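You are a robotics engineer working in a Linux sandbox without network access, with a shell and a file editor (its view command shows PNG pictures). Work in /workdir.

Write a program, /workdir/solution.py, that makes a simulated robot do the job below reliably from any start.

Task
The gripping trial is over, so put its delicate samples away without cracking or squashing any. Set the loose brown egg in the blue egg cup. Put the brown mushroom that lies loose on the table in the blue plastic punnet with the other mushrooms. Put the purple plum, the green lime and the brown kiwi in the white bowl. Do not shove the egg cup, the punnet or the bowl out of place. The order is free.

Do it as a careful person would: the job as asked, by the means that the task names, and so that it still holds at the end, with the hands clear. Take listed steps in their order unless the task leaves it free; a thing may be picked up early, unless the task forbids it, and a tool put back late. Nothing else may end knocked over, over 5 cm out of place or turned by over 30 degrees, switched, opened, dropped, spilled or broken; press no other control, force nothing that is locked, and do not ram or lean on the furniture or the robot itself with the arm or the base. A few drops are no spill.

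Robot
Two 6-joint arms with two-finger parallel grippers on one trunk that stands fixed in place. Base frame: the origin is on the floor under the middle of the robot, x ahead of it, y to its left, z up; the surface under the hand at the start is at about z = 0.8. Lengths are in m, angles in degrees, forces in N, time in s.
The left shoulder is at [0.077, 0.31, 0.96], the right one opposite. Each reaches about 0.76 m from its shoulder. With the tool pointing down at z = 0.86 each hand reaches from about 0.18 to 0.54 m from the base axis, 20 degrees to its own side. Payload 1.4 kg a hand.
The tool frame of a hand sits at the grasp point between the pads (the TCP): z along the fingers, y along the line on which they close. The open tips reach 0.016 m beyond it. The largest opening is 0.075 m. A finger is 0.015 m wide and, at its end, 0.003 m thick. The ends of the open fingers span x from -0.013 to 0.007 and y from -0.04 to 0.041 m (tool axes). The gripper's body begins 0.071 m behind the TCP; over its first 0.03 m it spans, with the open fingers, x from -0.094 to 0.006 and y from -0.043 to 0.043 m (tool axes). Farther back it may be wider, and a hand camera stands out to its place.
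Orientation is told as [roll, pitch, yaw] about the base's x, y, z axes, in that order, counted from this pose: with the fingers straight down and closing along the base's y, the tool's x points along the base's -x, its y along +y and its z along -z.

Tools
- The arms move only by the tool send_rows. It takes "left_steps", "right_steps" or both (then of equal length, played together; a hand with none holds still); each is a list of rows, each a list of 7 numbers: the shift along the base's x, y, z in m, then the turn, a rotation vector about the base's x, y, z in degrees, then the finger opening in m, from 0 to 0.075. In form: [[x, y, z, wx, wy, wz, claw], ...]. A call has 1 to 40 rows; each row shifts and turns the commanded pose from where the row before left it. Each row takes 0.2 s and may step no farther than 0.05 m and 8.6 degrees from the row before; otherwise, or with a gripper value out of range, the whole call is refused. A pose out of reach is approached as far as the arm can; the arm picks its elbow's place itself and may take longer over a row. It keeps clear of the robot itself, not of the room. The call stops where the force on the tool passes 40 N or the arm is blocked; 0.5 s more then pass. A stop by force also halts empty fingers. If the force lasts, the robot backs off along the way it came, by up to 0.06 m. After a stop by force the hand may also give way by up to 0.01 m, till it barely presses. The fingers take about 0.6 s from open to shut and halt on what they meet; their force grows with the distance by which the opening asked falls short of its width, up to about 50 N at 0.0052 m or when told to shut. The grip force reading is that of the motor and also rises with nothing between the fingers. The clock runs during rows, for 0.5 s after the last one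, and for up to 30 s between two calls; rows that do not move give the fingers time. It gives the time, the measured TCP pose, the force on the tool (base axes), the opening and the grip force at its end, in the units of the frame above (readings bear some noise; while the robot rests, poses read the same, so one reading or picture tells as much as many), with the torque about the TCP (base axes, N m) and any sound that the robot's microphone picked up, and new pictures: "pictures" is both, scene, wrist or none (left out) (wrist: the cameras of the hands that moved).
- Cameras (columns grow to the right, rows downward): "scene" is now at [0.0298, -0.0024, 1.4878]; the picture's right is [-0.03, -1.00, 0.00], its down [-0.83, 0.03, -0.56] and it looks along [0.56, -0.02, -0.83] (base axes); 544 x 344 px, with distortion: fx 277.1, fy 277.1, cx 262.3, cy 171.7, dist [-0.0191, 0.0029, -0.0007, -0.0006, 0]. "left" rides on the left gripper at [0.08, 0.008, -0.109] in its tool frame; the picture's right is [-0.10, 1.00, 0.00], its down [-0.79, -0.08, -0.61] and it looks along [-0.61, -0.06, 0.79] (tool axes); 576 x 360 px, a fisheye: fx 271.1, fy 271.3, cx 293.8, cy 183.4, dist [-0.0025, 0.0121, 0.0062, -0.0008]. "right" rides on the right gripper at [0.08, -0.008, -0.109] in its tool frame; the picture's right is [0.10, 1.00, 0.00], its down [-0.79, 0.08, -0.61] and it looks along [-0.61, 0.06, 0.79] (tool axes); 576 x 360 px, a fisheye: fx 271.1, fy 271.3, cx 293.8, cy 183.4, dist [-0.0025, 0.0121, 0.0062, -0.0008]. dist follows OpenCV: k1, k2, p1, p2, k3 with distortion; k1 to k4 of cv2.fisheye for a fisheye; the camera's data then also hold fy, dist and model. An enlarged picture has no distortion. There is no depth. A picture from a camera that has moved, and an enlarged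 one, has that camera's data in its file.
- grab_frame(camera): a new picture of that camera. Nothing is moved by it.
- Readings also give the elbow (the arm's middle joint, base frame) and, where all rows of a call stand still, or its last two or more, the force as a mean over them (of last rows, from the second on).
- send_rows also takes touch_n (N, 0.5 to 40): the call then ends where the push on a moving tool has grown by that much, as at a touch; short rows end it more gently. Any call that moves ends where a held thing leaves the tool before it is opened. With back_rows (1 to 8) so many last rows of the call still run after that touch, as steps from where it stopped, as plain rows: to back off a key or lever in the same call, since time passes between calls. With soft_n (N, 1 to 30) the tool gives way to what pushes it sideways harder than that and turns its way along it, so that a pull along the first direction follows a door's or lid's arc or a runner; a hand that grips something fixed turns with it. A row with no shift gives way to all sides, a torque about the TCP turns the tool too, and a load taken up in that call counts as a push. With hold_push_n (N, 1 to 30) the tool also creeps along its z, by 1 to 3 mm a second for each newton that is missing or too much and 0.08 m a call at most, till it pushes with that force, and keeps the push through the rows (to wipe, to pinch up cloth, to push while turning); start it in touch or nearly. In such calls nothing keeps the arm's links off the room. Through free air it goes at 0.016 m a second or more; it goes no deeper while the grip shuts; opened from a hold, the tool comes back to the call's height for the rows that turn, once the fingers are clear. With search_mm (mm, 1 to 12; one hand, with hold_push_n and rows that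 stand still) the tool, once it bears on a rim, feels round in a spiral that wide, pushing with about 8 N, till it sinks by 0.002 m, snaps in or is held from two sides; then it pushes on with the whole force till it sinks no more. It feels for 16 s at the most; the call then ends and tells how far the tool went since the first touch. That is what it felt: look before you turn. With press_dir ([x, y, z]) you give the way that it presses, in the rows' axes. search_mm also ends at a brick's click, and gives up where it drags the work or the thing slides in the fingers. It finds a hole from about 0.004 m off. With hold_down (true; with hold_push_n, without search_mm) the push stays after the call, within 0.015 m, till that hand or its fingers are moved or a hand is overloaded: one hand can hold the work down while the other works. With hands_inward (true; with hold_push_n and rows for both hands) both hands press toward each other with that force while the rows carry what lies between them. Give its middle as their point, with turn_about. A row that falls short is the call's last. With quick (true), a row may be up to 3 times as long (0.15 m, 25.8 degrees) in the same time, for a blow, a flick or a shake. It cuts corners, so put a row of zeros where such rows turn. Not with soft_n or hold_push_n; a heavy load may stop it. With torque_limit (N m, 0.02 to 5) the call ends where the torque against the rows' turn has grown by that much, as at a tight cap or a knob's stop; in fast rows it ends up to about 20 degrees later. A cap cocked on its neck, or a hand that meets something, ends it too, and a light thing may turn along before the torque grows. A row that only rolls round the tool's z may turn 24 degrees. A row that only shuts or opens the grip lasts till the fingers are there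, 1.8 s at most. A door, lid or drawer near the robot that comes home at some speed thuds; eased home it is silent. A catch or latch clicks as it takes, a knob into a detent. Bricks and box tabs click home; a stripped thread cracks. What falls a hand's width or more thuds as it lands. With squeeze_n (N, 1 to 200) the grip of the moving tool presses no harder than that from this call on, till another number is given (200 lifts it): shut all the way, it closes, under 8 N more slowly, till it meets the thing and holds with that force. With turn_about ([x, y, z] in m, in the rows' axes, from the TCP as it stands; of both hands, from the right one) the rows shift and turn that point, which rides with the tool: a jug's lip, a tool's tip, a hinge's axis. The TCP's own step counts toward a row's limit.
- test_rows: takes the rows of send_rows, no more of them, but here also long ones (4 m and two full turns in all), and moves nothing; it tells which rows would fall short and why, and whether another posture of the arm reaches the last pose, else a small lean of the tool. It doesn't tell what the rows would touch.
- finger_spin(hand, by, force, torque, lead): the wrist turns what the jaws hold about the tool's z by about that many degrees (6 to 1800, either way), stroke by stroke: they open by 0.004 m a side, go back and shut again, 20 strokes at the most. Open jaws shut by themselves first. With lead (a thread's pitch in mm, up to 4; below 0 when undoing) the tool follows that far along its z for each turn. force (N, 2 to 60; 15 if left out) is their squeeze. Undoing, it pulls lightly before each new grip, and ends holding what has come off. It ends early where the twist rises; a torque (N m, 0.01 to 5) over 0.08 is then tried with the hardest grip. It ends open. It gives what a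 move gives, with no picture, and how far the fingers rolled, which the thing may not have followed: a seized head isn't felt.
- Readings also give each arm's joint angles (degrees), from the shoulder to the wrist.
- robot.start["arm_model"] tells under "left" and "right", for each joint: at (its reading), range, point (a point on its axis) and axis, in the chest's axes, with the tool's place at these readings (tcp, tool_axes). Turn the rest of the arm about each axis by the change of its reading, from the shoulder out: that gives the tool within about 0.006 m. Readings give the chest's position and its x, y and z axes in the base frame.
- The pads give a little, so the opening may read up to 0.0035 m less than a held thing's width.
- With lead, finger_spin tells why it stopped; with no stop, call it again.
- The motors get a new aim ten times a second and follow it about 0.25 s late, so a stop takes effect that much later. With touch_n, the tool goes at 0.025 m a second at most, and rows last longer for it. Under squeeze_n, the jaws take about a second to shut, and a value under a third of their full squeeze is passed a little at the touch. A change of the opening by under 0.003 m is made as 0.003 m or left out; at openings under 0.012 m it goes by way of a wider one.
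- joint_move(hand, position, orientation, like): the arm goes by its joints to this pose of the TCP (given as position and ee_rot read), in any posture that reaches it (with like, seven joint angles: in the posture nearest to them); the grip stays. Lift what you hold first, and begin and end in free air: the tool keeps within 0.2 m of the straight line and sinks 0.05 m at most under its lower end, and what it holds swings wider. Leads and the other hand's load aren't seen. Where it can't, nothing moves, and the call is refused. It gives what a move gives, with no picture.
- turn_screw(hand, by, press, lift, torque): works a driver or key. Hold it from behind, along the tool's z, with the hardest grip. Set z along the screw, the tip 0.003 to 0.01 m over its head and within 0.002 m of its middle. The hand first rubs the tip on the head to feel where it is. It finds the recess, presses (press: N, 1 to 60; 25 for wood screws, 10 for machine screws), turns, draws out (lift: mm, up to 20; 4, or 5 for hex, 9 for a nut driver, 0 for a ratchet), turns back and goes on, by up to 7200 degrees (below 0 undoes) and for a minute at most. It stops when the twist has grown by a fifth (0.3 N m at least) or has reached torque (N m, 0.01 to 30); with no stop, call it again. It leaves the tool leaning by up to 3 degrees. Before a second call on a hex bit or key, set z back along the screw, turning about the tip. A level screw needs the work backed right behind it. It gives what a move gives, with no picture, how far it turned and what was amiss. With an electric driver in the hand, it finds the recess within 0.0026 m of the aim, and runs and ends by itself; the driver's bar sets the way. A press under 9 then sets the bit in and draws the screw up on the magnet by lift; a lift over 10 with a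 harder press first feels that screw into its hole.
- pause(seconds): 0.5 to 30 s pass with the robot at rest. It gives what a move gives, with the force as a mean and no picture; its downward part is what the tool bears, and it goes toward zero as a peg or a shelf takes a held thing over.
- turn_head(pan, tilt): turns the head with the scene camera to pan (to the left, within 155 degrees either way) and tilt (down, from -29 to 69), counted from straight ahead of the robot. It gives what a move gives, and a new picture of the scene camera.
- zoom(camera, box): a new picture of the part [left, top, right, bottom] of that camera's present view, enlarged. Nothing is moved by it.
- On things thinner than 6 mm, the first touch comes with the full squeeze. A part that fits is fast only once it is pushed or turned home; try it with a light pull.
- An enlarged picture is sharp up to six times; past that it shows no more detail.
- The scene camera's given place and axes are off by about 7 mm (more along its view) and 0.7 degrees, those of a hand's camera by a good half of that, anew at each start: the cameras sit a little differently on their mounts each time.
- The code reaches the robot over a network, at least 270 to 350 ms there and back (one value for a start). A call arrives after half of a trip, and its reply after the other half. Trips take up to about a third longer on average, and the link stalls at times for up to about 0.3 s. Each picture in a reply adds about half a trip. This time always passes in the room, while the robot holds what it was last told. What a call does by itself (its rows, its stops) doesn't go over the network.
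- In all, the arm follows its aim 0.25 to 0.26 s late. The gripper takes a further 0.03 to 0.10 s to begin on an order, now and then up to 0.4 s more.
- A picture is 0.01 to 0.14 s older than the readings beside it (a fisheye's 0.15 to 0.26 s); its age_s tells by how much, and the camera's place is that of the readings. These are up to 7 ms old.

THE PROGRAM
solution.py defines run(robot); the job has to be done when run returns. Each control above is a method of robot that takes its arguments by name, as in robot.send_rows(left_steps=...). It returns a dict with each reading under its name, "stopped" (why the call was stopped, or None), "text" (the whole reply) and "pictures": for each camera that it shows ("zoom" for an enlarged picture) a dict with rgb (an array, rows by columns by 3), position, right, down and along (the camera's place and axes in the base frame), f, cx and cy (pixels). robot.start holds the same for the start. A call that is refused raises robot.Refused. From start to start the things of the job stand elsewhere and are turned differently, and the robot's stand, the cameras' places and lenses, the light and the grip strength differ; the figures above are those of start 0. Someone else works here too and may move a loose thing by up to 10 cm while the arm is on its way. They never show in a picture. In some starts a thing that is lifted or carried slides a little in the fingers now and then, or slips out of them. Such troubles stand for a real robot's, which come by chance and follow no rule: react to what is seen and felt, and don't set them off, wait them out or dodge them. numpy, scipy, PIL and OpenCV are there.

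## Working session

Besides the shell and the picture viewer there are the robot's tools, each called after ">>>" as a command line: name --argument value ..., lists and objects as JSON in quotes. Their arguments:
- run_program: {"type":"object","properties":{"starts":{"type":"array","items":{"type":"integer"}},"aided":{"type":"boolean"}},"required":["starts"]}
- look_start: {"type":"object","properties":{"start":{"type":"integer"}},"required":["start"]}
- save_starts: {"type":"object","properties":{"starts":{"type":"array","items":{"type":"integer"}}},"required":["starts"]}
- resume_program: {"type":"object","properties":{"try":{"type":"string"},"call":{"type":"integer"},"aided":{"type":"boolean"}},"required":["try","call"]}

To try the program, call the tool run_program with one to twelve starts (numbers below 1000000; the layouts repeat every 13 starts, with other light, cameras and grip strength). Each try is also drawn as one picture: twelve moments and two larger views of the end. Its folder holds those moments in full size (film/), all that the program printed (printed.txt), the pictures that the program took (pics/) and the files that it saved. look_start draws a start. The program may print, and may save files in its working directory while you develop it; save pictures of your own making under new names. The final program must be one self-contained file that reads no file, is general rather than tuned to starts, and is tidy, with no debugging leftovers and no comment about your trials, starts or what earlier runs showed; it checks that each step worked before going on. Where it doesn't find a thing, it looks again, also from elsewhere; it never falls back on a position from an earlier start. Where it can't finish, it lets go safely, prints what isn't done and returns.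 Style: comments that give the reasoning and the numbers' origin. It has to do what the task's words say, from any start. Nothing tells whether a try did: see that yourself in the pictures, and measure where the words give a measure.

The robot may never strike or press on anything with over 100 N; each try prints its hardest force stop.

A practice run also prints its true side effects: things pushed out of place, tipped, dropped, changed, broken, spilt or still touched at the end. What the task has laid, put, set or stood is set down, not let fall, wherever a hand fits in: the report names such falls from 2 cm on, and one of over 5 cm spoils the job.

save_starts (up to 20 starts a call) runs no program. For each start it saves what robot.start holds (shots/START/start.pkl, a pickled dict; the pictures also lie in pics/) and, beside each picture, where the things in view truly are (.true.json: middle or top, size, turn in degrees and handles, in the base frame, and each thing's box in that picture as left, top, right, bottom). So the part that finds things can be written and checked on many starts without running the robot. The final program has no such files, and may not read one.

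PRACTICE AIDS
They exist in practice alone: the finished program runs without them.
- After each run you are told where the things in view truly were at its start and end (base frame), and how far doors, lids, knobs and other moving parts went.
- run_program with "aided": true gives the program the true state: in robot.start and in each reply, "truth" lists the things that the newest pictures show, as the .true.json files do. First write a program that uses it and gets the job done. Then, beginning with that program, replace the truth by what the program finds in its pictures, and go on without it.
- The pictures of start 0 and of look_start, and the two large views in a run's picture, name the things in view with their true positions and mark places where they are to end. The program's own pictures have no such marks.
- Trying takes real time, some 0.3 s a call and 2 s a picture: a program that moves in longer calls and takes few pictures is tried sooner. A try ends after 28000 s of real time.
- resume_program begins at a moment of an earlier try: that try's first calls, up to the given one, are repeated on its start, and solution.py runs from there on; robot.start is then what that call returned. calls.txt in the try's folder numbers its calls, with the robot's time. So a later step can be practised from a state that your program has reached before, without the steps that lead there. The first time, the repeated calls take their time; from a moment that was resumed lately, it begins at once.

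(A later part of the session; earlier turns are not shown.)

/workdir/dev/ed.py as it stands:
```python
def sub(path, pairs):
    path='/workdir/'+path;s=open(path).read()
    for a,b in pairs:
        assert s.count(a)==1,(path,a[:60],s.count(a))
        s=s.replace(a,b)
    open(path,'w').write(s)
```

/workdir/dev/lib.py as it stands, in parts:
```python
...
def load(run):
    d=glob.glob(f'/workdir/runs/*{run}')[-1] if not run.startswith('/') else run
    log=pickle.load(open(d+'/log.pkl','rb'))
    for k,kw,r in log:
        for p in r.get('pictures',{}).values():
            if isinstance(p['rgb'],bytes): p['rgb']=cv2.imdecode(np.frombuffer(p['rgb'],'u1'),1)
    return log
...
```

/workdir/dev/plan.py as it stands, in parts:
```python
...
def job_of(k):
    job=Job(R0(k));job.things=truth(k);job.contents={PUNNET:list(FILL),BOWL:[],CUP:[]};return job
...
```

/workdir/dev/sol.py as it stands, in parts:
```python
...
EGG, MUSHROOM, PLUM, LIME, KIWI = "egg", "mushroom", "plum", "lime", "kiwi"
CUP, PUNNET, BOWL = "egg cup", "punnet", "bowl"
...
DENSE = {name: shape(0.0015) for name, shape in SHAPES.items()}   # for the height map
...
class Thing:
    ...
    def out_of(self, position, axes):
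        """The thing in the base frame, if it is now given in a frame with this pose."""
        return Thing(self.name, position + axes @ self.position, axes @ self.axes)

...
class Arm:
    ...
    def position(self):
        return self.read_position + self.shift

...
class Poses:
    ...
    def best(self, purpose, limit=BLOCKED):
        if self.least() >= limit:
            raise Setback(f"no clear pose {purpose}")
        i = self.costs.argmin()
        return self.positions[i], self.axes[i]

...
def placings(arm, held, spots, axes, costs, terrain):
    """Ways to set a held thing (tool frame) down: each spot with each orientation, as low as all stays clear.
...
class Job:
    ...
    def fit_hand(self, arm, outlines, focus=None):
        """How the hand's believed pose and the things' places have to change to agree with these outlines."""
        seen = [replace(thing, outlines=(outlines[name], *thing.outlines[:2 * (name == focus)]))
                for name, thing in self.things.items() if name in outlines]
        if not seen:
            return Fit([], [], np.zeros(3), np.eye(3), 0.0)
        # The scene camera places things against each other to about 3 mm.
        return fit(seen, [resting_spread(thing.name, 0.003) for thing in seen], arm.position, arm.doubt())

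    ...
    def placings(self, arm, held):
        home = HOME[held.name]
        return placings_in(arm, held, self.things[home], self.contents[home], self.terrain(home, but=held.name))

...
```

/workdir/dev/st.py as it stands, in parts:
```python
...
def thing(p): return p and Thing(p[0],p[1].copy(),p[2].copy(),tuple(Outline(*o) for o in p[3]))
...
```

```bash
cd /workdir/dev; python - <<'E'
from ed import sub
sub('src/e_job.py',[
("        seen = [replace(thing, outlines=(outlines[name], *thing.outlines[:2 * (name == focus)]))\n",
 "        # The first sightings of the focus are from other sides than the last ones, and so tell how it is turned.\n        seen = [replace(thing, outlines=(outlines[name], *(thing.outlines[-3:] if name == focus else ())))\n"),
])
E
cat > third.py <<'E'
from plan import *
import sol,re
def cases(runs):
  for d in sorted(glob.glob('/workdir/runs/*')):
    if d.split('/')[-1][:3] not in runs: continue
    try: S=pickle.load(open(d+'/states.pkl','rb'));log=pickle.load(open(d+'/log.pkl','rb'))
    except: continue
    last={}
    for n in sorted(S):
        s=S[n]
        if s['call']=='look' and s['focus']==BOWL and s['arms'][s['side']]['held']: last[s['arms'][s['side']]['held'][0]]=s
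    for name,s in last.items(): yield d.split('/')[-1],name,s
job=job_of(0)
def setup(s):
    mk=lambda t:Thing(*t[:3])
    job.things={t[0]:mk(t) for t in s['things']};job.contents={k:[mk(t) for t in v] for k,v in s['contents'].items()}
    arm=job.arms[s['side']=='right'];a=s['arms'][s['side']];arm.shift,arm.twist=a['shift'],a['twist'];arm.held=mk(a['held']);return arm
C=list(cases(('019','020','024')))
def ev(label):
    Z={};t=time.process_time()
    for d,name,s in C:
        arm=setup(s)
        try: P,A=job.placings(arm,arm.held).best('');z=arm.held.out_of(P,A).position[2]*1000-800
        except Setback: z=99
        Z.setdefault(name,[]).append(z)
    print(label,*[f'{k} {np.percentile(v,[10,50,75,90,100])}' for k,v in Z.items()],'%.1fs'%((time.process_time()-t)/len(C)))
if __name__=='__main__':
    ev('now')
    o=sol.orientations
    sol.orientations=lambda h,p,r=(0,):o(h,p,(-24,-12,0,12,24));ev('roll')
    sol.orientations=lambda h,p,r=(0,):o(h,p,(-18,0,18));ev('roll3')
    sol.orientations=o
    T=sol.Terrain;D0=dict(DENSE)
    for k in (KIWI,LIME,PLUM): DENSE[k]=D0[k]*0.82
    ev('shrunk')
    sol.orientations=lambda h,p,r=(0,):o(h,p,(-18,0,18));ev('both')
E
python third.py
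```

```text
Still running in the background as job /tmp/bash_jobs.1000/cb5703a9a5b1 (pid 9704).
```

```bash
cat /tmp/bash_jobs.1000/cb5703a9a5b1/stdout; cat /tmp/bash_jobs.1000/cb5703a9a5b1/rc; cd /workdir; cmp solution.py keep/v024.py && echo same; wc solution.py; diff -r src keep/src024
```

```text
same
 1608 11031 88107 solution.py
diff -r src/e_job.py keep/src024/e_job.py
229,230c229
<         # The first sightings of the focus are from other sides than the last ones, and so tell how it is turned.
<         seen = [replace(thing, outlines=(outlines[name], *(thing.outlines[-3:] if name == focus else ())))
---
>         seen = [replace(thing, outlines=(outlines[name], *thing.outlines[:2 * (name == focus)]))cat: /tmp/bash_jobs.1000/cb5703a9a5b1/rc: No such file or directory
```

```bash
cd /workdir; cat dev/third.py; ps aux | grep third | head; cat /tmp/bash_jobs.1000/cb5703a9a5b1/stderr; nproc
```

```text
from plan import *
import sol,re
def cases(runs):
  for d in sorted(glob.glob('/workdir/runs/*')):
    if d.split('/')[-1][:3] not in runs: continue
    try: S=pickle.load(open(d+'/states.pkl','rb'));log=pickle.load(open(d+'/log.pkl','rb'))
    except: continue
    last={}
    for n in sorted(S):
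        s=S[n]
        if s['call']=='look' and s['focus']==BOWL and s['arms'][s['side']]['held']: last[s['arms'][s['side']]['held'][0]]=s
    for name,s in last.items(): yield d.split('/')[-1],name,s
job=job_of(0)
def setup(s):
    mk=lambda t:Thing(*t[:3])
    job.things={t[0]:mk(t) for t in s['things']};job.contents={k:[mk(t) for t in v] for k,v in s['contents'].items()}
    arm=job.arms[s['side']=='right'];a=s['arms'][s['side']];arm.shift,arm.twist=a['shift'],a['twist'];arm.held=mk(a['held']);return arm
C=list(cases(('019','020','024')))
def ev(label):
    Z={};t=time.process_time()
    for d,name,s in C:
        arm=setup(s)
        try: P,A=job.placings(arm,arm.held).best('');z=arm.held.out_of(P,A).position[2]*1000-800
        except Setback: z=99
        Z.setdefault(name,[]).append(z)
    print(label,*[f'{k} {np.percentile(v,[10,50,75,90,100])}' for k,v in Z.items()],'%.1fs'%((time.process_time()-t)/len(C)))
if __name__=='__main__':
    ev('now')
    o=sol.orientations
    sol.orientations=lambda h,p,r=(0,):o(h,p,(-24,-12,0,12,24));ev('roll')
    sol.orientations=lambda h,p,r=(0,):o(h,p,(-18,0,18));ev('roll3')
    sol.orientations=o
    T=sol.Terrain;D0=dict(DENSE)
    for k in (KIWI,LIME,PLUM): DENSE[k]=D0[k]*0.82
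    ev('shrunk')
    sol.orientations=lambda h,p,r=(0,):o(h,p,(-18,0,18));ev('both')
agent     9753  0.0  0.0   4320  2648 ?        S    09:20   0:00 grep third
2
```

```bash
cd /workdir; cat src/d_plan.py
```

```text
# ---------------------------------------------------------------------------------------------------
# Choosing poses.  Costs have no unit: 1 is a slight drawback, 10 a serious one.
# ---------------------------------------------------------------------------------------------------

# Places for a thing along the middle line of the wedge-shaped pads (tool frame), from deep to shallow.
HOLDS = np.array([(-0.0036 + 0.43 * z, 0, z) for z in (-0.001, 0.002, 0.005, 0.008)])
APPROACH_PLAY = 0.022   # by how much the fingers are wider than a thing on the way down to it
RELEASE_PLAY = 0.006    # and after letting go
DROP = 0.003            # each so much by which it is let go higher costs 1
BLOCKED = 1000          # the cost of a pose that is only good for having a closer look
SET_GAP = 0.003         # a thing is let go this far over its seat: about the error of the hand camera


class Terrain:
    """Distance to the nearest thing, on a grid round a place.  Things count as solid down to the table,
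    so from a pose that is clear the hand can always go straight up."""
    CELL, HALF, LEVELS, FAR = 0.002, 115, 66, 15

    def __init__(self, things, middle):
        self.corner = np.array([*(middle[:2] - self.HALF * self.CELL), TABLE])
        tops = np.full((2 * self.HALF + 1,) * 2, -1, np.float32)
        for thing in things:
            cells = (thing.points(DENSE) - self.corner) / self.CELL
            cells = cells[((cells[:, :2] > 0) & (cells[:, :2] < 2 * self.HALF)).all(1)]
            np.maximum.at(tops, tuple(cells[:, :2].round().astype(int).T), cells[:, 2])
        flat = np.minimum([gap_to(tops > level - 0.5) for level in range(self.LEVELS)], self.FAR) ** 2
        field = flat.copy()
        for down in range(1, self.FAR):
            field[down:] = np.minimum(field[down:], flat[:-down] + down ** 2)
        self.field = np.moveaxis(np.sqrt(field), 0, 2) * self.CELL

    def distance(self, points):
        cells = np.clip(((points - self.corner) / self.CELL + 0.5).astype(int), 0, np.array(self.field.shape) - 1)
        return self.field[cells[..., 0], cells[..., 1], cells[..., 2]]

    def room(self, positions, axes, shape, doubt=TILT_DOUBT):
        """For each pose of a shape: the room left to the nearest thing and to the table."""
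        points = positions[:, None] + shape @ np.swapaxes(axes, 1, 2)
        margin = doubt * length(shape)
        return (self.distance(points) - margin).min(1), (points[..., 2] - TABLE - margin).min(1)


@dataclass
class Poses:
    """Candidate poses of the tool with their costs."""
    positions: np.ndarray
    axes: np.ndarray
    costs: np.ndarray

    def where(self, kept):
        return Poses(self.positions[kept], self.axes[kept], self.costs[kept])

    def best(self, purpose, limit=BLOCKED):
        if self.least() >= limit:
            raise Setback(f"no clear pose {purpose}")
        i = self.costs.argmin()
        return self.positions[i], self.axes[i]

    def least(self):
        return self.costs.min(initial=np.inf)


def reach_cost(arm, positions, axes):
    """Poses near a joint's limit are poor, since the hand's error has yet to be made up for."""
    slack = np.minimum(arm.slack(positions, axes), arm.slack(positions + 0.04 * UP, axes) + 8)
    return np.where(slack > 2, 6 * np.exp(-slack / 6), np.inf)


def width_of(thing, axes):
    return np.ptp(axes[..., 1] @ thing.points(SPARSE).T, axis=-1)


def approach_opening(thing, axes):
    radii = RADII[thing.name]
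    lengthwise = (axes[..., 1] @ thing.axes[:, 0]) ** 2 > 0.5
    return np.minimum(OPEN, 2 * np.where(lengthwise, radii[0], radii[1]) + APPROACH_PLAY)


def grasps(arm, thing, terrain):
    """Ways to take a thing: across its narrow side or, where a neighbour leaves no room for that, by its ends."""
    axes = orientations(np.arange(-180, 180, 5), np.arange(-45, 56, 5), np.arange(-21, 22, 7))
    # Taken askew, an oval thing may swing round or squirt out; within 1.5 mm of a true width it stays.
    long, short, _ = 2 * np.array(RADII[thing.name])
    share = (axes[:, :, 1] @ thing.axes[:, 0]) ** 2
    excess = (long - short) * np.minimum(share, 2 - 2 * share)
    if thing.name == MUSHROOM:   # it is taken by the cap's edge
        excess = 0.02 * (axes[:, :, 1] @ thing.axes[:, 2]) ** 2
    costs = (excess / 0.0008 + (long - short) * (share > 0.5) / 0.0006
             + (axes[:, 2, 1] / 0.18) ** 2 + ((axes[:, 2, 0] + 0.2) / 0.55) ** 2)
    axes, costs = axes[excess < 0.004], costs[excess < 0.004]
    # The pads end 16 mm beyond the TCP.  The deeper a thing lies between them, the farther it can slide and
    # still be held.  But in the bowl the fingertips have to find room beside the fruit.
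    depth = 0.001 if HOME[thing.name] == BOWL else -0.004
    middles = HOLDS - ((thing.waist() - thing.position) @ axes * [1, 0, 1])[:, None]
    positions = thing.position - middles @ np.swapaxes(axes, 1, 2)
    poses = Poses(positions.reshape(-1, 3), np.repeat(axes, len(HOLDS), 0),
                  (costs[:, None] + ((HOLDS[:, 2] - depth) / 0.0046) ** 2).ravel())
    poses.costs += reach_cost(arm, poses.positions, poses.axes)
    poses = poses.where(np.isfinite(poses.costs))
    openings = approach_opening(thing, poses.axes)
    for opening in np.unique(openings):
        these = openings == opening
        beside, below = terrain.room(poses.positions[these], poses.axes[these], hand_shape(opening))
        poses.costs[these] += np.where((beside > 0.001) & (below > 0.0005), 10 * np.exp(-beside / 0.004), BLOCKED)
        poses.costs[these] += 3 * np.exp(-np.maximum(below, -0.004) / 0.002)
    return poses.where(poses.costs < poses.least() + 60)


def placings(arm, held, spots, axes, costs, terrain):
    """Ways to set a held thing (tool frame) down: each spot with each orientation, as low as all stays clear.

    `costs` is a table of spots by orientations.
    """
    positions = spots[:, None] - axes @ held.waist()
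    poses = Poses(positions.reshape(-1, 3), np.tile(axes, (len(spots), 1, 1)), costs.ravel())
    poses.costs = poses.costs + reach_cost(arm, poses.positions + 0.02 * UP, poses.axes)
    poses = poses.where(np.isfinite(poses.costs))
    hand = hand_shape(width_of(held, np.eye(3)) + RELEASE_PLAY)
    # The load may brush what is beside it, so it counts as 2 mm (8 %) smaller, and by as much lower.
    load = held.position + 0.92 * (held.points(SPARSE) - held.position)
    lift = np.full(len(poses.costs), 0.064)
    for step in 0.032 / 2 ** np.arange(6):   # halving down to 1 mm
        positions = poses.positions + (lift - step)[:, None] * UP
        clear = np.minimum(*terrain.room(positions - (SET_GAP + 0.002) * UP, poses.axes, load, 0.0)) > 0
        clear[clear] = np.minimum(*terrain.room(positions[clear], poses.axes[clear], hand, 0.035)) >= 0.002
        lift -= step * clear
    poses.positions = poses.positions + lift[:, None] * UP
    beside, below = terrain.room(poses.positions, poses.axes, hand)
    poses.costs += lift / DROP + 2 * np.exp(-beside / 0.005) + 10 * np.exp(-below / 0.008)
    return poses.where(lift < 0.06)


def grid(half_x, half_y, step):
    x, y = np.meshgrid(np.arange(-half_x, half_x + 1e-6, step), np.arange(-half_y, half_y + 1e-6, step))
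    return np.column_stack([x.ravel(), y.ravel(), np.zeros(x.size)])


def bearing(arm, point):
    """Heading in degrees from the shoulder to a point."""
    way = point - arm.kinematics.base
    return np.degrees(np.arctan2(way[1], way[0]))


def egg_tilt_cost(cosine):
    """An egg that leans by up to 15 degrees still goes into the cup; beyond 30 it would stay on the rim."""
    tilt = np.degrees(np.arccos(np.minimum(np.abs(cosine), 1)))
    return np.where(tilt < 28, (tilt / 8) ** 2, np.inf)


def cup_orientations(arm, cup):
    return orientations(bearing(arm, cup.position) + np.arange(-130, 131, 10), np.arange(-70, 71, 4), (-10, 0, 10))


def placings_in(arm, held, vessel, contents, terrain):
    """Ways to set a held thing down in its vessel."""
    heading = bearing(arm, vessel.position)
    if vessel.name == CUP:
        axes = cup_orientations(arm, vessel)
        spots = EGG_SEAT * UP[None]
        costs = egg_tilt_cost(axes[:, 2] @ held.axes[:, 0])[None]
    else:
        axes = orientations(heading + np.arange(-75, 76, 15), np.arange(4, 61, 8))
        if vessel.name == BOWL:
            spots = grid(0.042, 0.042, 0.006)
            spots = spots[length(spots) < 0.046]
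            # Three fruits fit side by side on a ring of 28 mm; one in the middle would block the others.
            costs = (2 - len(contents)) * np.minimum(((length(spots) - 0.028) / 0.011)[:, None] ** 2, 1.5)
            spots = spots + (PROFILE[BOWL][-1][1] + 0.021) * UP
        else:
            spots = grid(*(np.array(PUNNET_CORE) - 0.020), 0.005) + 0.023 * UP
            # The mushroom is kept about upright, so that it does not tumble against the others.
            costs = np.zeros((len(spots), 1)) + 20 * (1 - np.abs(axes[:, 2] @ held.axes[:, 2]))
        costs = costs + 0.5 * (1 + axes[:, :, 0] @ [np.cos(np.radians(heading)), np.sin(np.radians(heading)), 0])
    poses = placings(arm, held, vessel.position + spots @ vessel.axes.T, axes, costs, terrain)
    if vessel.name == CUP:
        # The margins keep the fingers 5 mm over the rim.  Most of that is better spent on a softer landing
        # for the egg, since a touch from above cannot shove the cup.
        seats = TABLE + EGG_SEAT - poses.axes[:, 2] @ held.waist()
        poses.positions[:, 2] = np.maximum(poses.positions[:, 2] - 0.003, seats + SET_GAP)
    return poses


def upending_costs(arm, poses, egg, cup, terrain):
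    """For each grasp of the egg, the cost of standing it upright in the cup afterwards."""
    axes = cup_orientations(arm, cup)
    seat = cup.position + EGG_SEAT * UP
    # A ball stands in for the egg here, since it is not yet known how the egg will lie in the hand.
    ends = placings(arm, Thing(FILLING, np.zeros(3)), seat[None], axes, np.zeros(len(axes)), terrain)
    along = egg.axes[:, 0] @ poses.axes
    waists = np.einsum("ni,nij->nj", egg.waist() - poses.positions, poses.axes)
    ups = ends.axes[:, 2].T.astype(np.float32)
    return (egg_tilt_cost(along @ ups) + waists @ ups / DROP + ends.costs).min(1, initial=np.inf)
```

```bash
cd /workdir; cat src/e_job.py
```

```text
# ---------------------------------------------------------------------------------------------------
# Finding things in a picture of the whole table
# ---------------------------------------------------------------------------------------------------

def within_reach(points):
    """The part of the table that the job can lie on: ahead of the robot and within an arm's length."""
    return (points[..., 0] > 0.25) & (np.hypot(points[..., 0] - 0.08, np.abs(points[..., 1]) - 0.31) < 0.76)


def spot_vessels(picture, last_seen):
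    """Rough places of the vessels: where their colour, laid out on a map of the table, fills their shape
    and not its surroundings.  Places near where one was seen last count for more."""
    cell = 0.005
    x, y = np.mgrid[0.2:0.95:cell, -0.9:0.9:cell]
    patch = cell * (np.indices((57, 57)) - 28)
    radius = np.hypot(*patch)

    def match(name, mask, height, inside, around):
        places = np.dstack([x, y, np.full_like(x, TABLE + height)])
        u, v = np.moveaxis(picture.pixels(places).astype(np.float32), 2, 0)
        laid_out = cv2.remap(mask.astype(np.float32), u, v, cv2.INTER_LINEAR)
        score = cv2.filter2D(laid_out, -1, inside / inside.sum() - around / around.sum()) * within_reach(places)
        if name in last_seen:
            score -= 0.2 * (length((places - last_seen[name])[..., :2]) > 0.15)
        return score.max(), Thing(name, places.reshape(-1, 3)[score.argmax()] - height * UP)

    blue, punnets = picture.blue(), []
    solid = filled(blue, 0.008 * picture.scale([0.6, 0.0, TABLE]))   # the mushrooms included
    for heading in np.radians(np.arange(-90, 90, 10)):
        axes = turn(heading * UP)
        beyond = (np.abs(np.tensordot(patch, axes[:2, :2], (0, 0))) - PUNNET_CORE).max(2) - 0.015
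        score, punnet = match(PUNNET, solid, 0.046, beyond < 0, np.abs(beyond - 0.025) < 0.015)
        punnets.append((score, replace(punnet, axes=axes)))
    full = picture.white() + 0.8 * picture.produce()   # fruit may hide half of the bowl's wall
    bowl = match(BOWL, full, 0.066, np.abs(radius - 0.062) < 0.012, np.abs(radius - 0.090) < 0.010)
    found = {thing.name: thing for score, thing in (max(punnets, key=lambda pair: pair[0]), bowl) if score > 0.4}
    if PUNNET in found:
        blue &= gap_to(picture.cover(found[PUNNET].points(SPARSE))) > 0.008 * picture.scale(found[PUNNET].position)
    score, cup = match(CUP, blue, 0.020, radius < 0.024, np.abs(radius - 0.050) < 0.010)
    return {**found, CUP: cup} if score > 0.25 else found


def spot_loose(picture, vessels, last_seen):
    """Rough places of the things that lie on the table."""
    lumps, middles, mouths = [], [], [picture.cover(vessel.points(MOUTH)) for vessel in vessels]
    for lump in picture.lumps(picture.produce(), 0.011 * picture.scale([0.75, 0.0, TABLE])):
        middle = picture.on_level(lump.middle, TABLE + 0.023)
        if within_reach(middle) and not any(mouth[tuple(lump.middle[::-1])] for mouth in mouths):
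            lumps.append(lump)
            middles.append(middle)
    # All five show a circle of about 23 mm radius, unless they are partly hidden.  Egg and mushroom are
    # alike in the shade, so it also counts that things mostly stay where they were.
    costs = [[picture.tint_misfit(lump.mask, name) + (np.log(lump.radius / picture.scale(middle) / 0.023) / 0.2) ** 2
              + min((length(middle - last_seen.get(name, middle)) / 0.03) ** 2, 5)
              for lump, middle in zip(lumps, middles)] for name in HOME]
    names = list(HOME)
    return {names[i]: Thing(names[i], middles[j]) for i, j in assign(costs, 24).items()}


def spot_mushrooms(picture, punnet, let_go):
    """What is in the punnet.  The mushrooms are all alike, but no other can be where ours was let go."""
    lumps = picture.lumps(picture.cover(punnet.points(MOUTH)) & ~picture.blue() & ~picture.hand,
                          0.008 * picture.scale(punnet.position))
    middles = [picture.on_level(lump.middle, TABLE + 0.019) for lump in lumps]
    return [Thing(MUSHROOM if length((middle - let_go)[:2]) < 0.035 else FILLING, middle) for middle in middles]


def spot_egg(picture, cup):
    """What is in the egg cup.  An egg behind it could not hide the cup's white inside."""
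    inside = picture.cover(cup.position + lathe([(0.018, RIM[CUP])], 0.004))
    shell = filled(picture.produce() | picture.glaring(), 0.003 * picture.scale(cup.position))
    if (inside & shell).sum() > 0.5 * inside.sum():
        return [Thing(EGG, cup.position + (EGG_SEAT - WAIST) * UP, turn([0, -np.pi / 2, 0]))]
    return []


def spot_fruit(picture, bowl):
    """What is in the bowl.  The fruits touch and hide each other, so each pixel goes to the nearest hue."""
    names = [name for name in HOME if HOME[name] == BOWL]
    scale = picture.scale(bowl.position + 0.04 * UP)
    rim = bowl.points(COLOURED)
    near_rim = np.zeros(picture.size, np.uint8)
    for pixel in picture.pixels(rim[(rim - bowl.position)[:, :2] @ (picture.origin - bowl.position)[:2] > 0]):
        cv2.circle(near_rim, pixel.round().astype(int), round(0.005 * scale), 1, -1)
    nearest = np.argmin([np.hypot(picture.red - TINT[name][1], (picture.yellow - TINT[name][2]) / 2)
                         for name in names], 0)
    produce, found = picture.produce() & picture.cover(bowl.points(MOUTH)), []
    for i, name in enumerate(names):
        # Where two colours meet, a thin seam may look like the third.
        mask = cv2.morphologyEx((produce & (nearest == i)).astype(np.uint8), cv2.MORPH_OPEN, disc(0.003 * scale))
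        mask = filled(main_parts(mask > 0, 0.3), 0.003 * scale)
        if mask.sum() < 0.15 * np.pi * (0.024 * scale) ** 2:
            continue
        # A fruit's middle is 32 mm up in the bottom of the bowl, and 52 mm where it leans on the wall.
        thing = Thing(name, picture.on_level(np.argwhere(mask).mean(0)[::-1], TABLE + 0.042))
        if outline := picture.outline(mask, near_rim > 0):
            fits = [fit([replace(thing, axes=turn(heading * UP), outlines=(outline,))],
                        [[0.015, 0.015, 0.008, 0.4, 0.4, 0.4]]) for heading in np.radians([0, 60, 120])]
            thing = min(fits, key=lambda result: result.cost).things[0]
        # A glossy fruit mirrors the bowl at its edge, so it looks up to 10 % smaller and farther than it is.
        # It lies where on its line of sight it just touches the bowl or another fruit.
        nearer = np.arange(-0.005, 0.04, 0.001)
        places = thing.position + nearer[:, None] * unit(picture.origin - thing.position)
        gaps = Terrain([bowl, *found], bowl.position).distance(places) - RADII[name][2]
        costs = (gaps / 0.002) ** 2 + (nearer / 0.012 - (name != KIWI)) ** 2
        found.append(replace(thing, position=places[costs.argmin()]))
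    return found


# ---------------------------------------------------------------------------------------------------
# The job
# ---------------------------------------------------------------------------------------------------

ATTEMPTS = 8   # for each thing
DETOUR = 15    # the cost of laying the egg down to take it anew; it grows by as much each time


class Job:
    def __init__(self, robot):
        self.robot = robot
        self.overview = self.head_picture()
        self.arms = [Arm(robot, side, self.overview.wood) for side in ("left", "right")]
        self.things = {}      # by name: the vessels, and what lies loose on the table
        self.contents = {}    # by vessel: what is in it, told from its foot
        self.measured = {}    # rough place and fitted shape of each thing that has been left alone since
        self.last_seen = {}   # places
        self.handled = set()  # things that have been picked up
        self.astray = []      # names of things that were missed at their place, in that order
        self.attempts = dict.fromkeys(HOME, 0)
        self.detour = DETOUR

    # ----- what is where ---------------------------------------------------------------------------

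    def done(self):
        return {thing.name for contents in self.contents.values() for thing in contents} & self.whole()

    def whole(self):
        return {name for name in HOME if not any(name in arm.broken for arm in self.arms)}

    def everything(self, but=None):
        things = [thing for thing in self.things.values() if thing.name != but]
        for name, contents in self.contents.items():
            if vessel := self.things.get(name):
                things += [thing.out_of(vessel.position, np.eye(3)) for thing in contents]
        return things

    def level(self):
        """A height 15 mm over everything, wherever it may have been moved."""
        return 0.015 + max([thing.points(SPARSE)[:, 2].max() for thing in self.everything()] + [TABLE + RIM[BOWL]])

    def close_up(self, picture, things):
        """An enlarged picture of these things, or the picture itself if they nearly fill it."""
        pixels = picture.pixels(np.vstack([thing.points(SPARSE) for thing in things]))
        margin = 0.014 * picture.scale(things[0].position)
        low, high = np.clip([pixels.min(0) - margin, pixels.max(0) + margin], 0, picture.size[::-1])
        if (high - low).max() > 0.85 * picture.size[0] or (high - low).min() < 8:
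            return picture
        reply = self.robot.zoom(camera=picture.arm.side if picture.arm else "scene",
                                box=[int(value) for value in (*low, *high)])
        return Picture(reply["pictures"]["zoom"], picture.wood, picture.arm)

    def measure(self, picture, rough):
        """Fit the shapes of newly spotted things to enlarged pictures, unless they still lie as they did."""
        for name, guess in rough.items():
            if name in self.things:
                continue
            if name not in self.measured or length(self.measured[name][0] - guess.position) > 0.004:
                near = self.close_up(picture, [guess])
                outline = recognise(near, list({**rough, **self.things}.values()), 0.03).get(name)
                thing = best_lie(replace(guess, outlines=(outline,)), 0.015).things[0] if outline else guess
                self.measured[name] = guess.position, thing
            self.things[name] = self.measured[name][1]

    def inspect(self, name, picture):
        """Note what is in a vessel.  What was seen in it before and does not show now is taken to be hidden."""
        vessel, carried = self.things[name], self.handled - set(self.things)
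        picture = self.close_up(picture, [vessel])
        if name == PUNNET:
            found = spot_mushrooms(picture, vessel, self.last_seen[MUSHROOM] if MUSHROOM in carried else np.inf)
        else:
            found = (spot_egg if name == CUP else spot_fruit)(picture, vessel)
        found = [thing.into(vessel.position, np.eye(3)) for thing in found if thing.name in {*carried, FILLING}]
        names = {thing.name for thing in found}
        self.contents[name] = found + [thing for thing in self.contents.get(name, []) if thing.name not in names]

    def head_picture(self):
        return Picture(self.robot.turn_head(pan=0, tilt=52)["pictures"]["scene"], WOOD, doubt=ANY_LIGHT)

    def views(self):
        """Pictures of the table: from the head with the arms out of the way, then from each hand, held high,
        looking ahead and across."""
        for arm in self.arms:
            arm.park(self.level())
        self.overview = self.head_picture()
        yield self.overview
        for arm in self.arms:
            for x, heading, pitch in ((0.42, 0, 20), (0.52, -55, 35)):
                axes = orientations([heading * arm.sign], [pitch])[0]
                arm.travel(np.array([x, 0.28 * arm.sign, 1.0]), axes, self.level())
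                yield self.look(arm)
            arm.park(self.level())

    def survey(self):
        """Look from one place after another, until each thing is seen on the table or in its vessel."""
        for picture in self.views():
            if picture is self.overview:
                self.things = {}
            self.measure(picture, spot_vessels(picture, self.last_seen))
            vessels = [name for name in VESSELS if name in self.things]
            loose = spot_loose(picture, [self.things[name] for name in vessels], self.last_seen)
            # Until its vessel is found, there is no telling whether a thing is in it.
            loose = {name: thing for name, thing in loose.items() if HOME[name] in vessels}
            if picture is self.overview:   # what lies on the table is in no vessel, whatever was believed
                for contents in self.contents.values():
                    contents[:] = [thing for thing in contents if thing.name not in loose]
            self.measure(picture, {name: thing for name, thing in loose.items() if name not in self.done()})
            self.last_seen.update({name: thing.position for name, thing in self.things.items()})
            for name in vessels:
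                lost = self.handled - self.done() - set(self.things)
                if name not in self.contents or name in map(HOME.get, lost):
                    self.inspect(name, picture)
            if self.done() | set(self.things) >= {*self.whole(), *VESSELS}:
                return

    def fit_hand(self, arm, outlines, focus=None):
        """How the hand's believed pose and the things' places have to change to agree with these outlines."""
        # The first sightings of the focus are from other sides than the last ones, and so tell how it is turned.
        seen = [replace(thing, outlines=(outlines[name], *(thing.outlines[-3:] if name == focus else ())))
                for name, thing in self.things.items() if name in outlines]
        if not seen:
            return Fit([], [], np.zeros(3), np.eye(3), 0.0)
        # The scene camera places things against each other to about 3 mm.
        return fit(seen, [resting_spread(thing.name, 0.003) for thing in seen], arm.position, arm.doubt())

    def look(self, arm, focus=None):
        """Find the hand among the things with its own camera; measure the focus, and what it holds, closely."""
        data = self.robot.grab_frame(camera=arm.side)["pictures"][arm.side]
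        wide = Picture(data, arm.wood, arm)
        # A first, generous search tells where the things seem to be from this hand.
        rough = self.fit_hand(arm, recognise(wide, self.everything(), 0.025 + 3 * arm.doubt()[0]))
        seeming = [thing.into(arm.position + rough.shift, rough.twist).out_of(arm.position, np.eye(3))
                   for thing in self.everything()]
        outlines = recognise(wide, seeming, 0.02)
        subjects = [thing for thing in seeming if thing.name == focus] + ([wide.held] if wide.held else [])
        if subjects:
            near = self.close_up(wide, subjects)
            coloured = recognise(near, seeming, 0.02)
            others = [thing for thing in seeming if thing.name in self.things] + subjects
            for thing in subjects:
                if outline := sharpened(near, thing, coloured.get(thing.name, outlines.get(thing.name)), others):
                    outlines[thing.name] = outline
        if arm.held:
            self.measure_held(arm, outlines.get(arm.held.name))

        result = self.fit_hand(arm, outlines, focus)
        arm.shift, arm.twist = arm.shift + result.shift, result.twist @ arm.twist
        arm.located_at = arm.read_position, arm.read_axes
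        seen = {thing.name: thing for thing, miss in zip(result.things, result.misses) if miss < 0.002}
        self.things.update({name: replace(thing, outlines=self.things[name].outlines) for name, thing in seen.items()})
        if focus:
            if focus not in seen:
                self.miss(focus)
            self.things[focus] = best_lie(seen[focus], 0.0005).things[0] if focus in HOME else seen[focus]
        picture = Picture(data, arm.wood, arm)
        if focus in HOME:
            self.check_neighbours(picture, focus, seen)
        return picture

    def miss(self, name):
        self.astray.append(name)
        raise Setback(f"the {name} is not where it was")

    def check_neighbours(self, picture, focus, seen):
        """A neighbour that has been moved may now be in the hand's way.  The head sees what the hand does not."""
        scene = Picture(self.robot.grab_frame(camera="scene")["pictures"]["scene"], self.overview.wood)
        for name, thing in self.things.items():
            # 0.1 m for the move, and 0.25 m for the hand and a vessel.  A doubt that keeps coming is false.
            if name not in seen and length(thing.position - self.things[focus].position) < 0.35:
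                vacancy = max(picture.vacancy(thing), scene.vacancy(thing) - self.overview.vacancy(thing))
                if vacancy > 0.3 and self.astray.count(name) < 2:
                    self.miss(name)

    @staticmethod
    def measure_held(arm, outline):
        """A held thing may have slid along the pads, or swung about the line between them."""
        if outline:
            outline = replace(outline, origin=(outline.origin - arm.position) @ arm.axes, rays=outline.rays @ arm.axes)
            result = fit([replace(arm.held, outlines=(outline,))], [[0.005, 0.001, 0.005, 0.12, 0.12, 0.12]])
            # The pads keep it centred; an outline that says otherwise has merged with something behind it.
            if result.misses[0] < 0.002 and abs(result.things[0].position[1]) < 0.002:
                arm.held = result.things[0]

    # ----- taking and putting ----------------------------------------------------------------------

    def vantage(self, arm, position, axes, focus, leeway):
        """A place for a look, within `leeway` beside a position: from there the egg might hide the whole cup."""
        if focus != CUP:
            return position
        places = position + grid(leeway, leeway, leeway / 4)
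        view = arm.view(places, axes, self.things[CUP].position + lathe([(0.025, RIM[CUP])], 0.004))
        # The way from where the hand is counts too, so that it does not waver between two sides.
        ways = (length(places - position) + 0.3 * length(places - arm.position)) / leeway
        return places[(ways - 5 * np.minimum(view, 0.7) + 5 * (arm.slack(places, axes) < 0)).argmin()]

    def go_over(self, arm, position, axes, focus):
        """Travel to above a pose, a little back along the fingers, from where the camera sees the place."""
        lookout = position - 0.04 * axes[:, 2]
        lookout[2] = max(position[2] + 0.05, arm.height_over(self.level(), axes))
        if focus == BOWL:
            lookout[2] = max(lookout[2], BOWL_VIEW + 0.025 - axes[2] @ CAMERA)
        arm.travel(self.vantage(arm, lookout, axes, focus, 0.06), axes, self.level())

    def approach(self, arm, focus, plan, standoff, within):
        """Bring the hand to the best pose of a plan, which is made anew after each look.

        The last look is taken from `standoff` above the pose, so that little can go astray after it.
        With no standoff, the look from above everything has to do.
        """
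        purpose = f"at the {focus or 'table'}"
        position, axes = plan().best(purpose, np.inf)
        self.go_over(arm, position, axes, focus)
        for _ in range(6):
            was = self.things.get(focus)
            self.look(arm, focus)
            poses = plan()
            # A change of mind has to pay for itself; going along with a thing that has been moved is none.
            same = position + self.things[focus].position - was.position if focus else position
            poses.costs += (np.minimum((length(turn_between(axes, poses.axes)) / 9) ** 2, 8)
                            + np.minimum((length(poses.positions - same) / 0.012) ** 2, 4))
            before, (position, axes) = (position, axes), poses.best(purpose)
            if not arm.held:
                arm.claw = approach_opening(self.things[focus], axes)
            halt = self.vantage(arm, position + standoff * UP, axes, focus, 0.016)
            way, turning = halt - arm.position, length(turn_between(arm.axes, axes))
            if length(turn_between(before[1], axes)) > 20 or length((position - before[0])[:2]) > 0.045:
                self.go_over(arm, position, axes, focus)
            elif not standoff or (length(way) < 0.012 and turning < 8):
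                arm.descend(position, axes, within)
                return
            else:
                if length(way[:2]) > 0.015:
                    arm.rise(self.level())
                arm.line(halt, axes, CARRY, early=8)
        raise Setback(f"the hand does not come to rest {purpose}")

    def terrain(self, name, but=None):
        return Terrain(self.everything(but), self.things[name].position)

    def grasps(self, arm, name):
        poses = grasps(arm, self.things[name], self.terrain(name, but=name))
        if name == EGG:
            costs = upending_costs(arm, poses, self.things[EGG], self.things[CUP], self.terrain(CUP, but=EGG))
            poses.costs += np.minimum(costs, self.detour)
        return poses

    def placings(self, arm, held):
        home = HOME[held.name]
        return placings_in(arm, held, self.things[home], self.contents[home], self.terrain(home, but=held.name))

    def take(self, arm, name):
        self.measured.pop(name, None)
        arm.claw = OPEN
        self.approach(arm, name, lambda: self.grasps(arm, name), 0.035, 0.004)
        arm.fingers(0.0)
        arm.taken = self.things.pop(name), arm.read_position, arm.read_axes
        thing = arm.taken[0].into(arm.position, arm.axes)
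        # The pads give by up to 3.5 mm.  Much less than that means a grip on the very edge, or on nothing.
        if not -0.009 < arm.opening - width_of(thing, np.eye(3)) < 0.006:
            raise Setback(f"the fingers closed to {arm.opening * 1000:.0f} mm on the {name}")
        thing.position[1] = 0   # the pads centre it
        arm.held = thing
        self.handled.add(name)
        arm.rise(self.level())

    def release(self, arm):
        self.last_seen[arm.held.name] = arm.held.out_of(arm.position, arm.axes).position
        arm.held = None
        arm.fingers(min(OPEN, arm.opening + RELEASE_PLAY + 0.002))
        arm.rise(self.level(), SLOW)

    def put(self, arm):
        # The bowl is roomy and has to be seen from high up.  The cup is only 3 mm wider than the egg.
        home = HOME[arm.held.name]
        standoff, within = {BOWL: (0.0, 0.005), PUNNET: (0.035, 0.003), CUP: (0.024, 0.002)}[home]
        self.approach(arm, home, lambda: self.placings(arm, arm.held), standoff, within)
        position, axes = arm.position, arm.axes
        self.release(arm)
        if home == BOWL:   # fruit rolls, and only from above can the room for the next one be measured
            arm.claw = OPEN
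            self.go_over(arm, position, axes, BOWL)
            self.inspect(BOWL, self.look(arm, BOWL))

    def free_spot(self, arm, was):
        """A place of bare wood, well inside the table's edge and the arm's reach, near where a thing was."""
        spots = grid(0.25, 0.4, 0.01) + [0.5, was.position[1], TABLE]
        picture = self.overview
        bare = picture.bare() | (gap_to(picture.cover(was.points(SPARSE))) < 4)
        u, v = np.clip(picture.pixels(spots), 0, np.array(picture.size[::-1]) - 1).astype(int).T
        clear = gap_to(~ndimage.binary_closing(bare, iterations=2))[v, u] / picture.scale(was.position)
        apart = np.min([length(spots[:, None, :2] - thing.points(SPARSE)[::5, :2]).min(1)
                        for thing in self.everything()], 0)
        # With the tool pointing down, the arm has most freedom about 0.42 m from its shoulder.
        costs = (((length((spots - arm.kinematics.base)[:, :2]) - 0.42) / 0.05) ** 2
                 + 30 * np.exp(-clear / 0.018) + 30 * np.exp(-apart / 0.03) + length(spots - was.position) / 0.04)
        if HOME[was.name] in self.astray[-1:]:   # it may now stand anywhere within 0.1 m of where it was
            costs += 20 * (length(spots[:, None] - self.things[HOME[was.name]].points(SPARSE)[::5]).min(1) < 0.14)
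        return spots[(costs + 100 * (clear < 0.025)).argmin()]

    def lay_down(self, arm):
        """Set the held thing on the table.  An egg is laid across the arm: so it is easiest to stand up."""
        was = arm.taken[0]
        spot = self.free_spot(arm, was) + 0.016 * UP
        axes = orientations(bearing(arm, spot) + np.arange(-130, 131, 5), np.arange(-40, 56, 5), (-14, -7, 0, 7, 14))

        def plan():
            lie = axes @ arm.held.axes
            if was.name == EGG:
                outward = unit((spot - arm.kinematics.base) * [1, 1, 0])
                costs = ((lie[:, 2, 0] + 0.17) / 0.15) ** 2 + (lie[:, :, 0] @ outward / 0.3) ** 2
            else:
                costs = 60 * (1 - lie[:, 2] @ was.axes[2])
            return placings(arm, arm.held, spot[None], axes, costs[None], Terrain(self.everything(), spot))

        self.approach(arm, None, plan, 0.03, 0.004)
        self.release(arm)

    def put_back(self, arm):
        """The last resort: at the readings at which a thing was taken it is back on the table."""
        position, axes = arm.taken[1] + arm.shift + SET_GAP * UP, arm.twist @ arm.taken[2]
        self.go_over(arm, position, axes, None)
        arm.line(position, axes, early=8)
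        self.release(arm)

    def cost_with(self, arm, name):
        poses = self.grasps(arm, name)
        if name == EGG or not np.isfinite(poses.least()):
            return poses.least()
        held = self.things[name].into(*poses.best(f"at the {name}", np.inf))
        return poses.least() + min(self.placings(arm, held).least(), DETOUR * 4)

    def move(self, name):
        """One attempt to put a thing in its vessel.  An egg that this grip cannot stand up stays in the hand."""
        arm = min(self.arms, key=lambda arm: self.cost_with(arm, name))
        self.take(arm, name)
        if name == EGG and self.placings(arm, arm.held).least() > self.detour + 8:
            self.detour += DETOUR
        else:
            self.put(arm)

    def free_hands(self):
        """Leave the hands empty, open and over everything."""
        for arm in self.arms:
            try:
                if arm.held:
                    self.lay_down(arm)
            finally:
                if arm.held:
                    self.put_back(arm)
            if arm.claw == 0:   # after a poor grip, which may still pinch something
                arm.fingers(min(OPEN, arm.opening + APPROACH_PLAY))
            arm.rise(self.level())

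    def step(self):
        """Look at the table and try the next thing.  Returns whether there was one."""
        self.free_hands()
        self.survey()
        waiting = [name for name in HOME if name in self.whole() & set(self.things) and self.attempts[name] < ATTEMPTS]
        if waiting:
            # What has failed twice waits for the others, which may be in its way.  The egg is last by HOME's
            # order: the hand has to swing low and wide to stand it up.
            name = min(waiting, key=lambda name: self.attempts[name] // 2)
            self.attempts[name] += 1
            self.move(name)
        return bool(waiting)


def run(robot):
    job = Job(robot)
    for _ in range(len(HOME) * ATTEMPTS + 3):   # the last rounds only free the hands and look
        try:
            if not job.step():
                break
        except Exception as trouble:   # whatever it was, the safe way on is to set down what is held and look
            print(f"{trouble}; looking again")
    for name, home in HOME.items():
        if name in job.done():
            print(f"the {name} is in the {home}")
        else:
            print(f"NOT DONE: the {name}", f"has not been set in the {home}" if name in job.whole() else "broke")
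```

```bash
for i in $(seq 56); do [ -f /tmp/bash_jobs.1000/cb5703a9a5b1/rc ] && break; sleep 10; done; cat /tmp/bash_jobs.1000/cb5703a9a5b1/stdout
```

```text
now kiwi [42.  45.  48.  59.5 64. ] lime [54.  60.  62.3 67.  78. ] plum [63.  73.5 77.3 79.5 84. ] 0.6s
roll kiwi [42. 45. 48. 56. 64.] lime [54.  60.  62.3 65.5 79. ] plum [62. 69. 75. 76. 79.] 3.5s
roll3 kiwi [42.  45.  48.  59.5 64. ] lime [54.  60.  62.3 67.  78. ] plum [63. 69. 77. 78. 80.] 2.0s
shrunk kiwi [42.  45.  48.  59.5 64. ] lime [49.5 56.  59.  63.  73. ] plum [58.5 67.  73.3 77.  80. ] 0.7s
both kiwi [42.  45.  48.  59.5 64. ] lime [49.5 56.  59.  62.5 73. ] plum [56.5 65.  71.  74.  78. ] 2.2s
```

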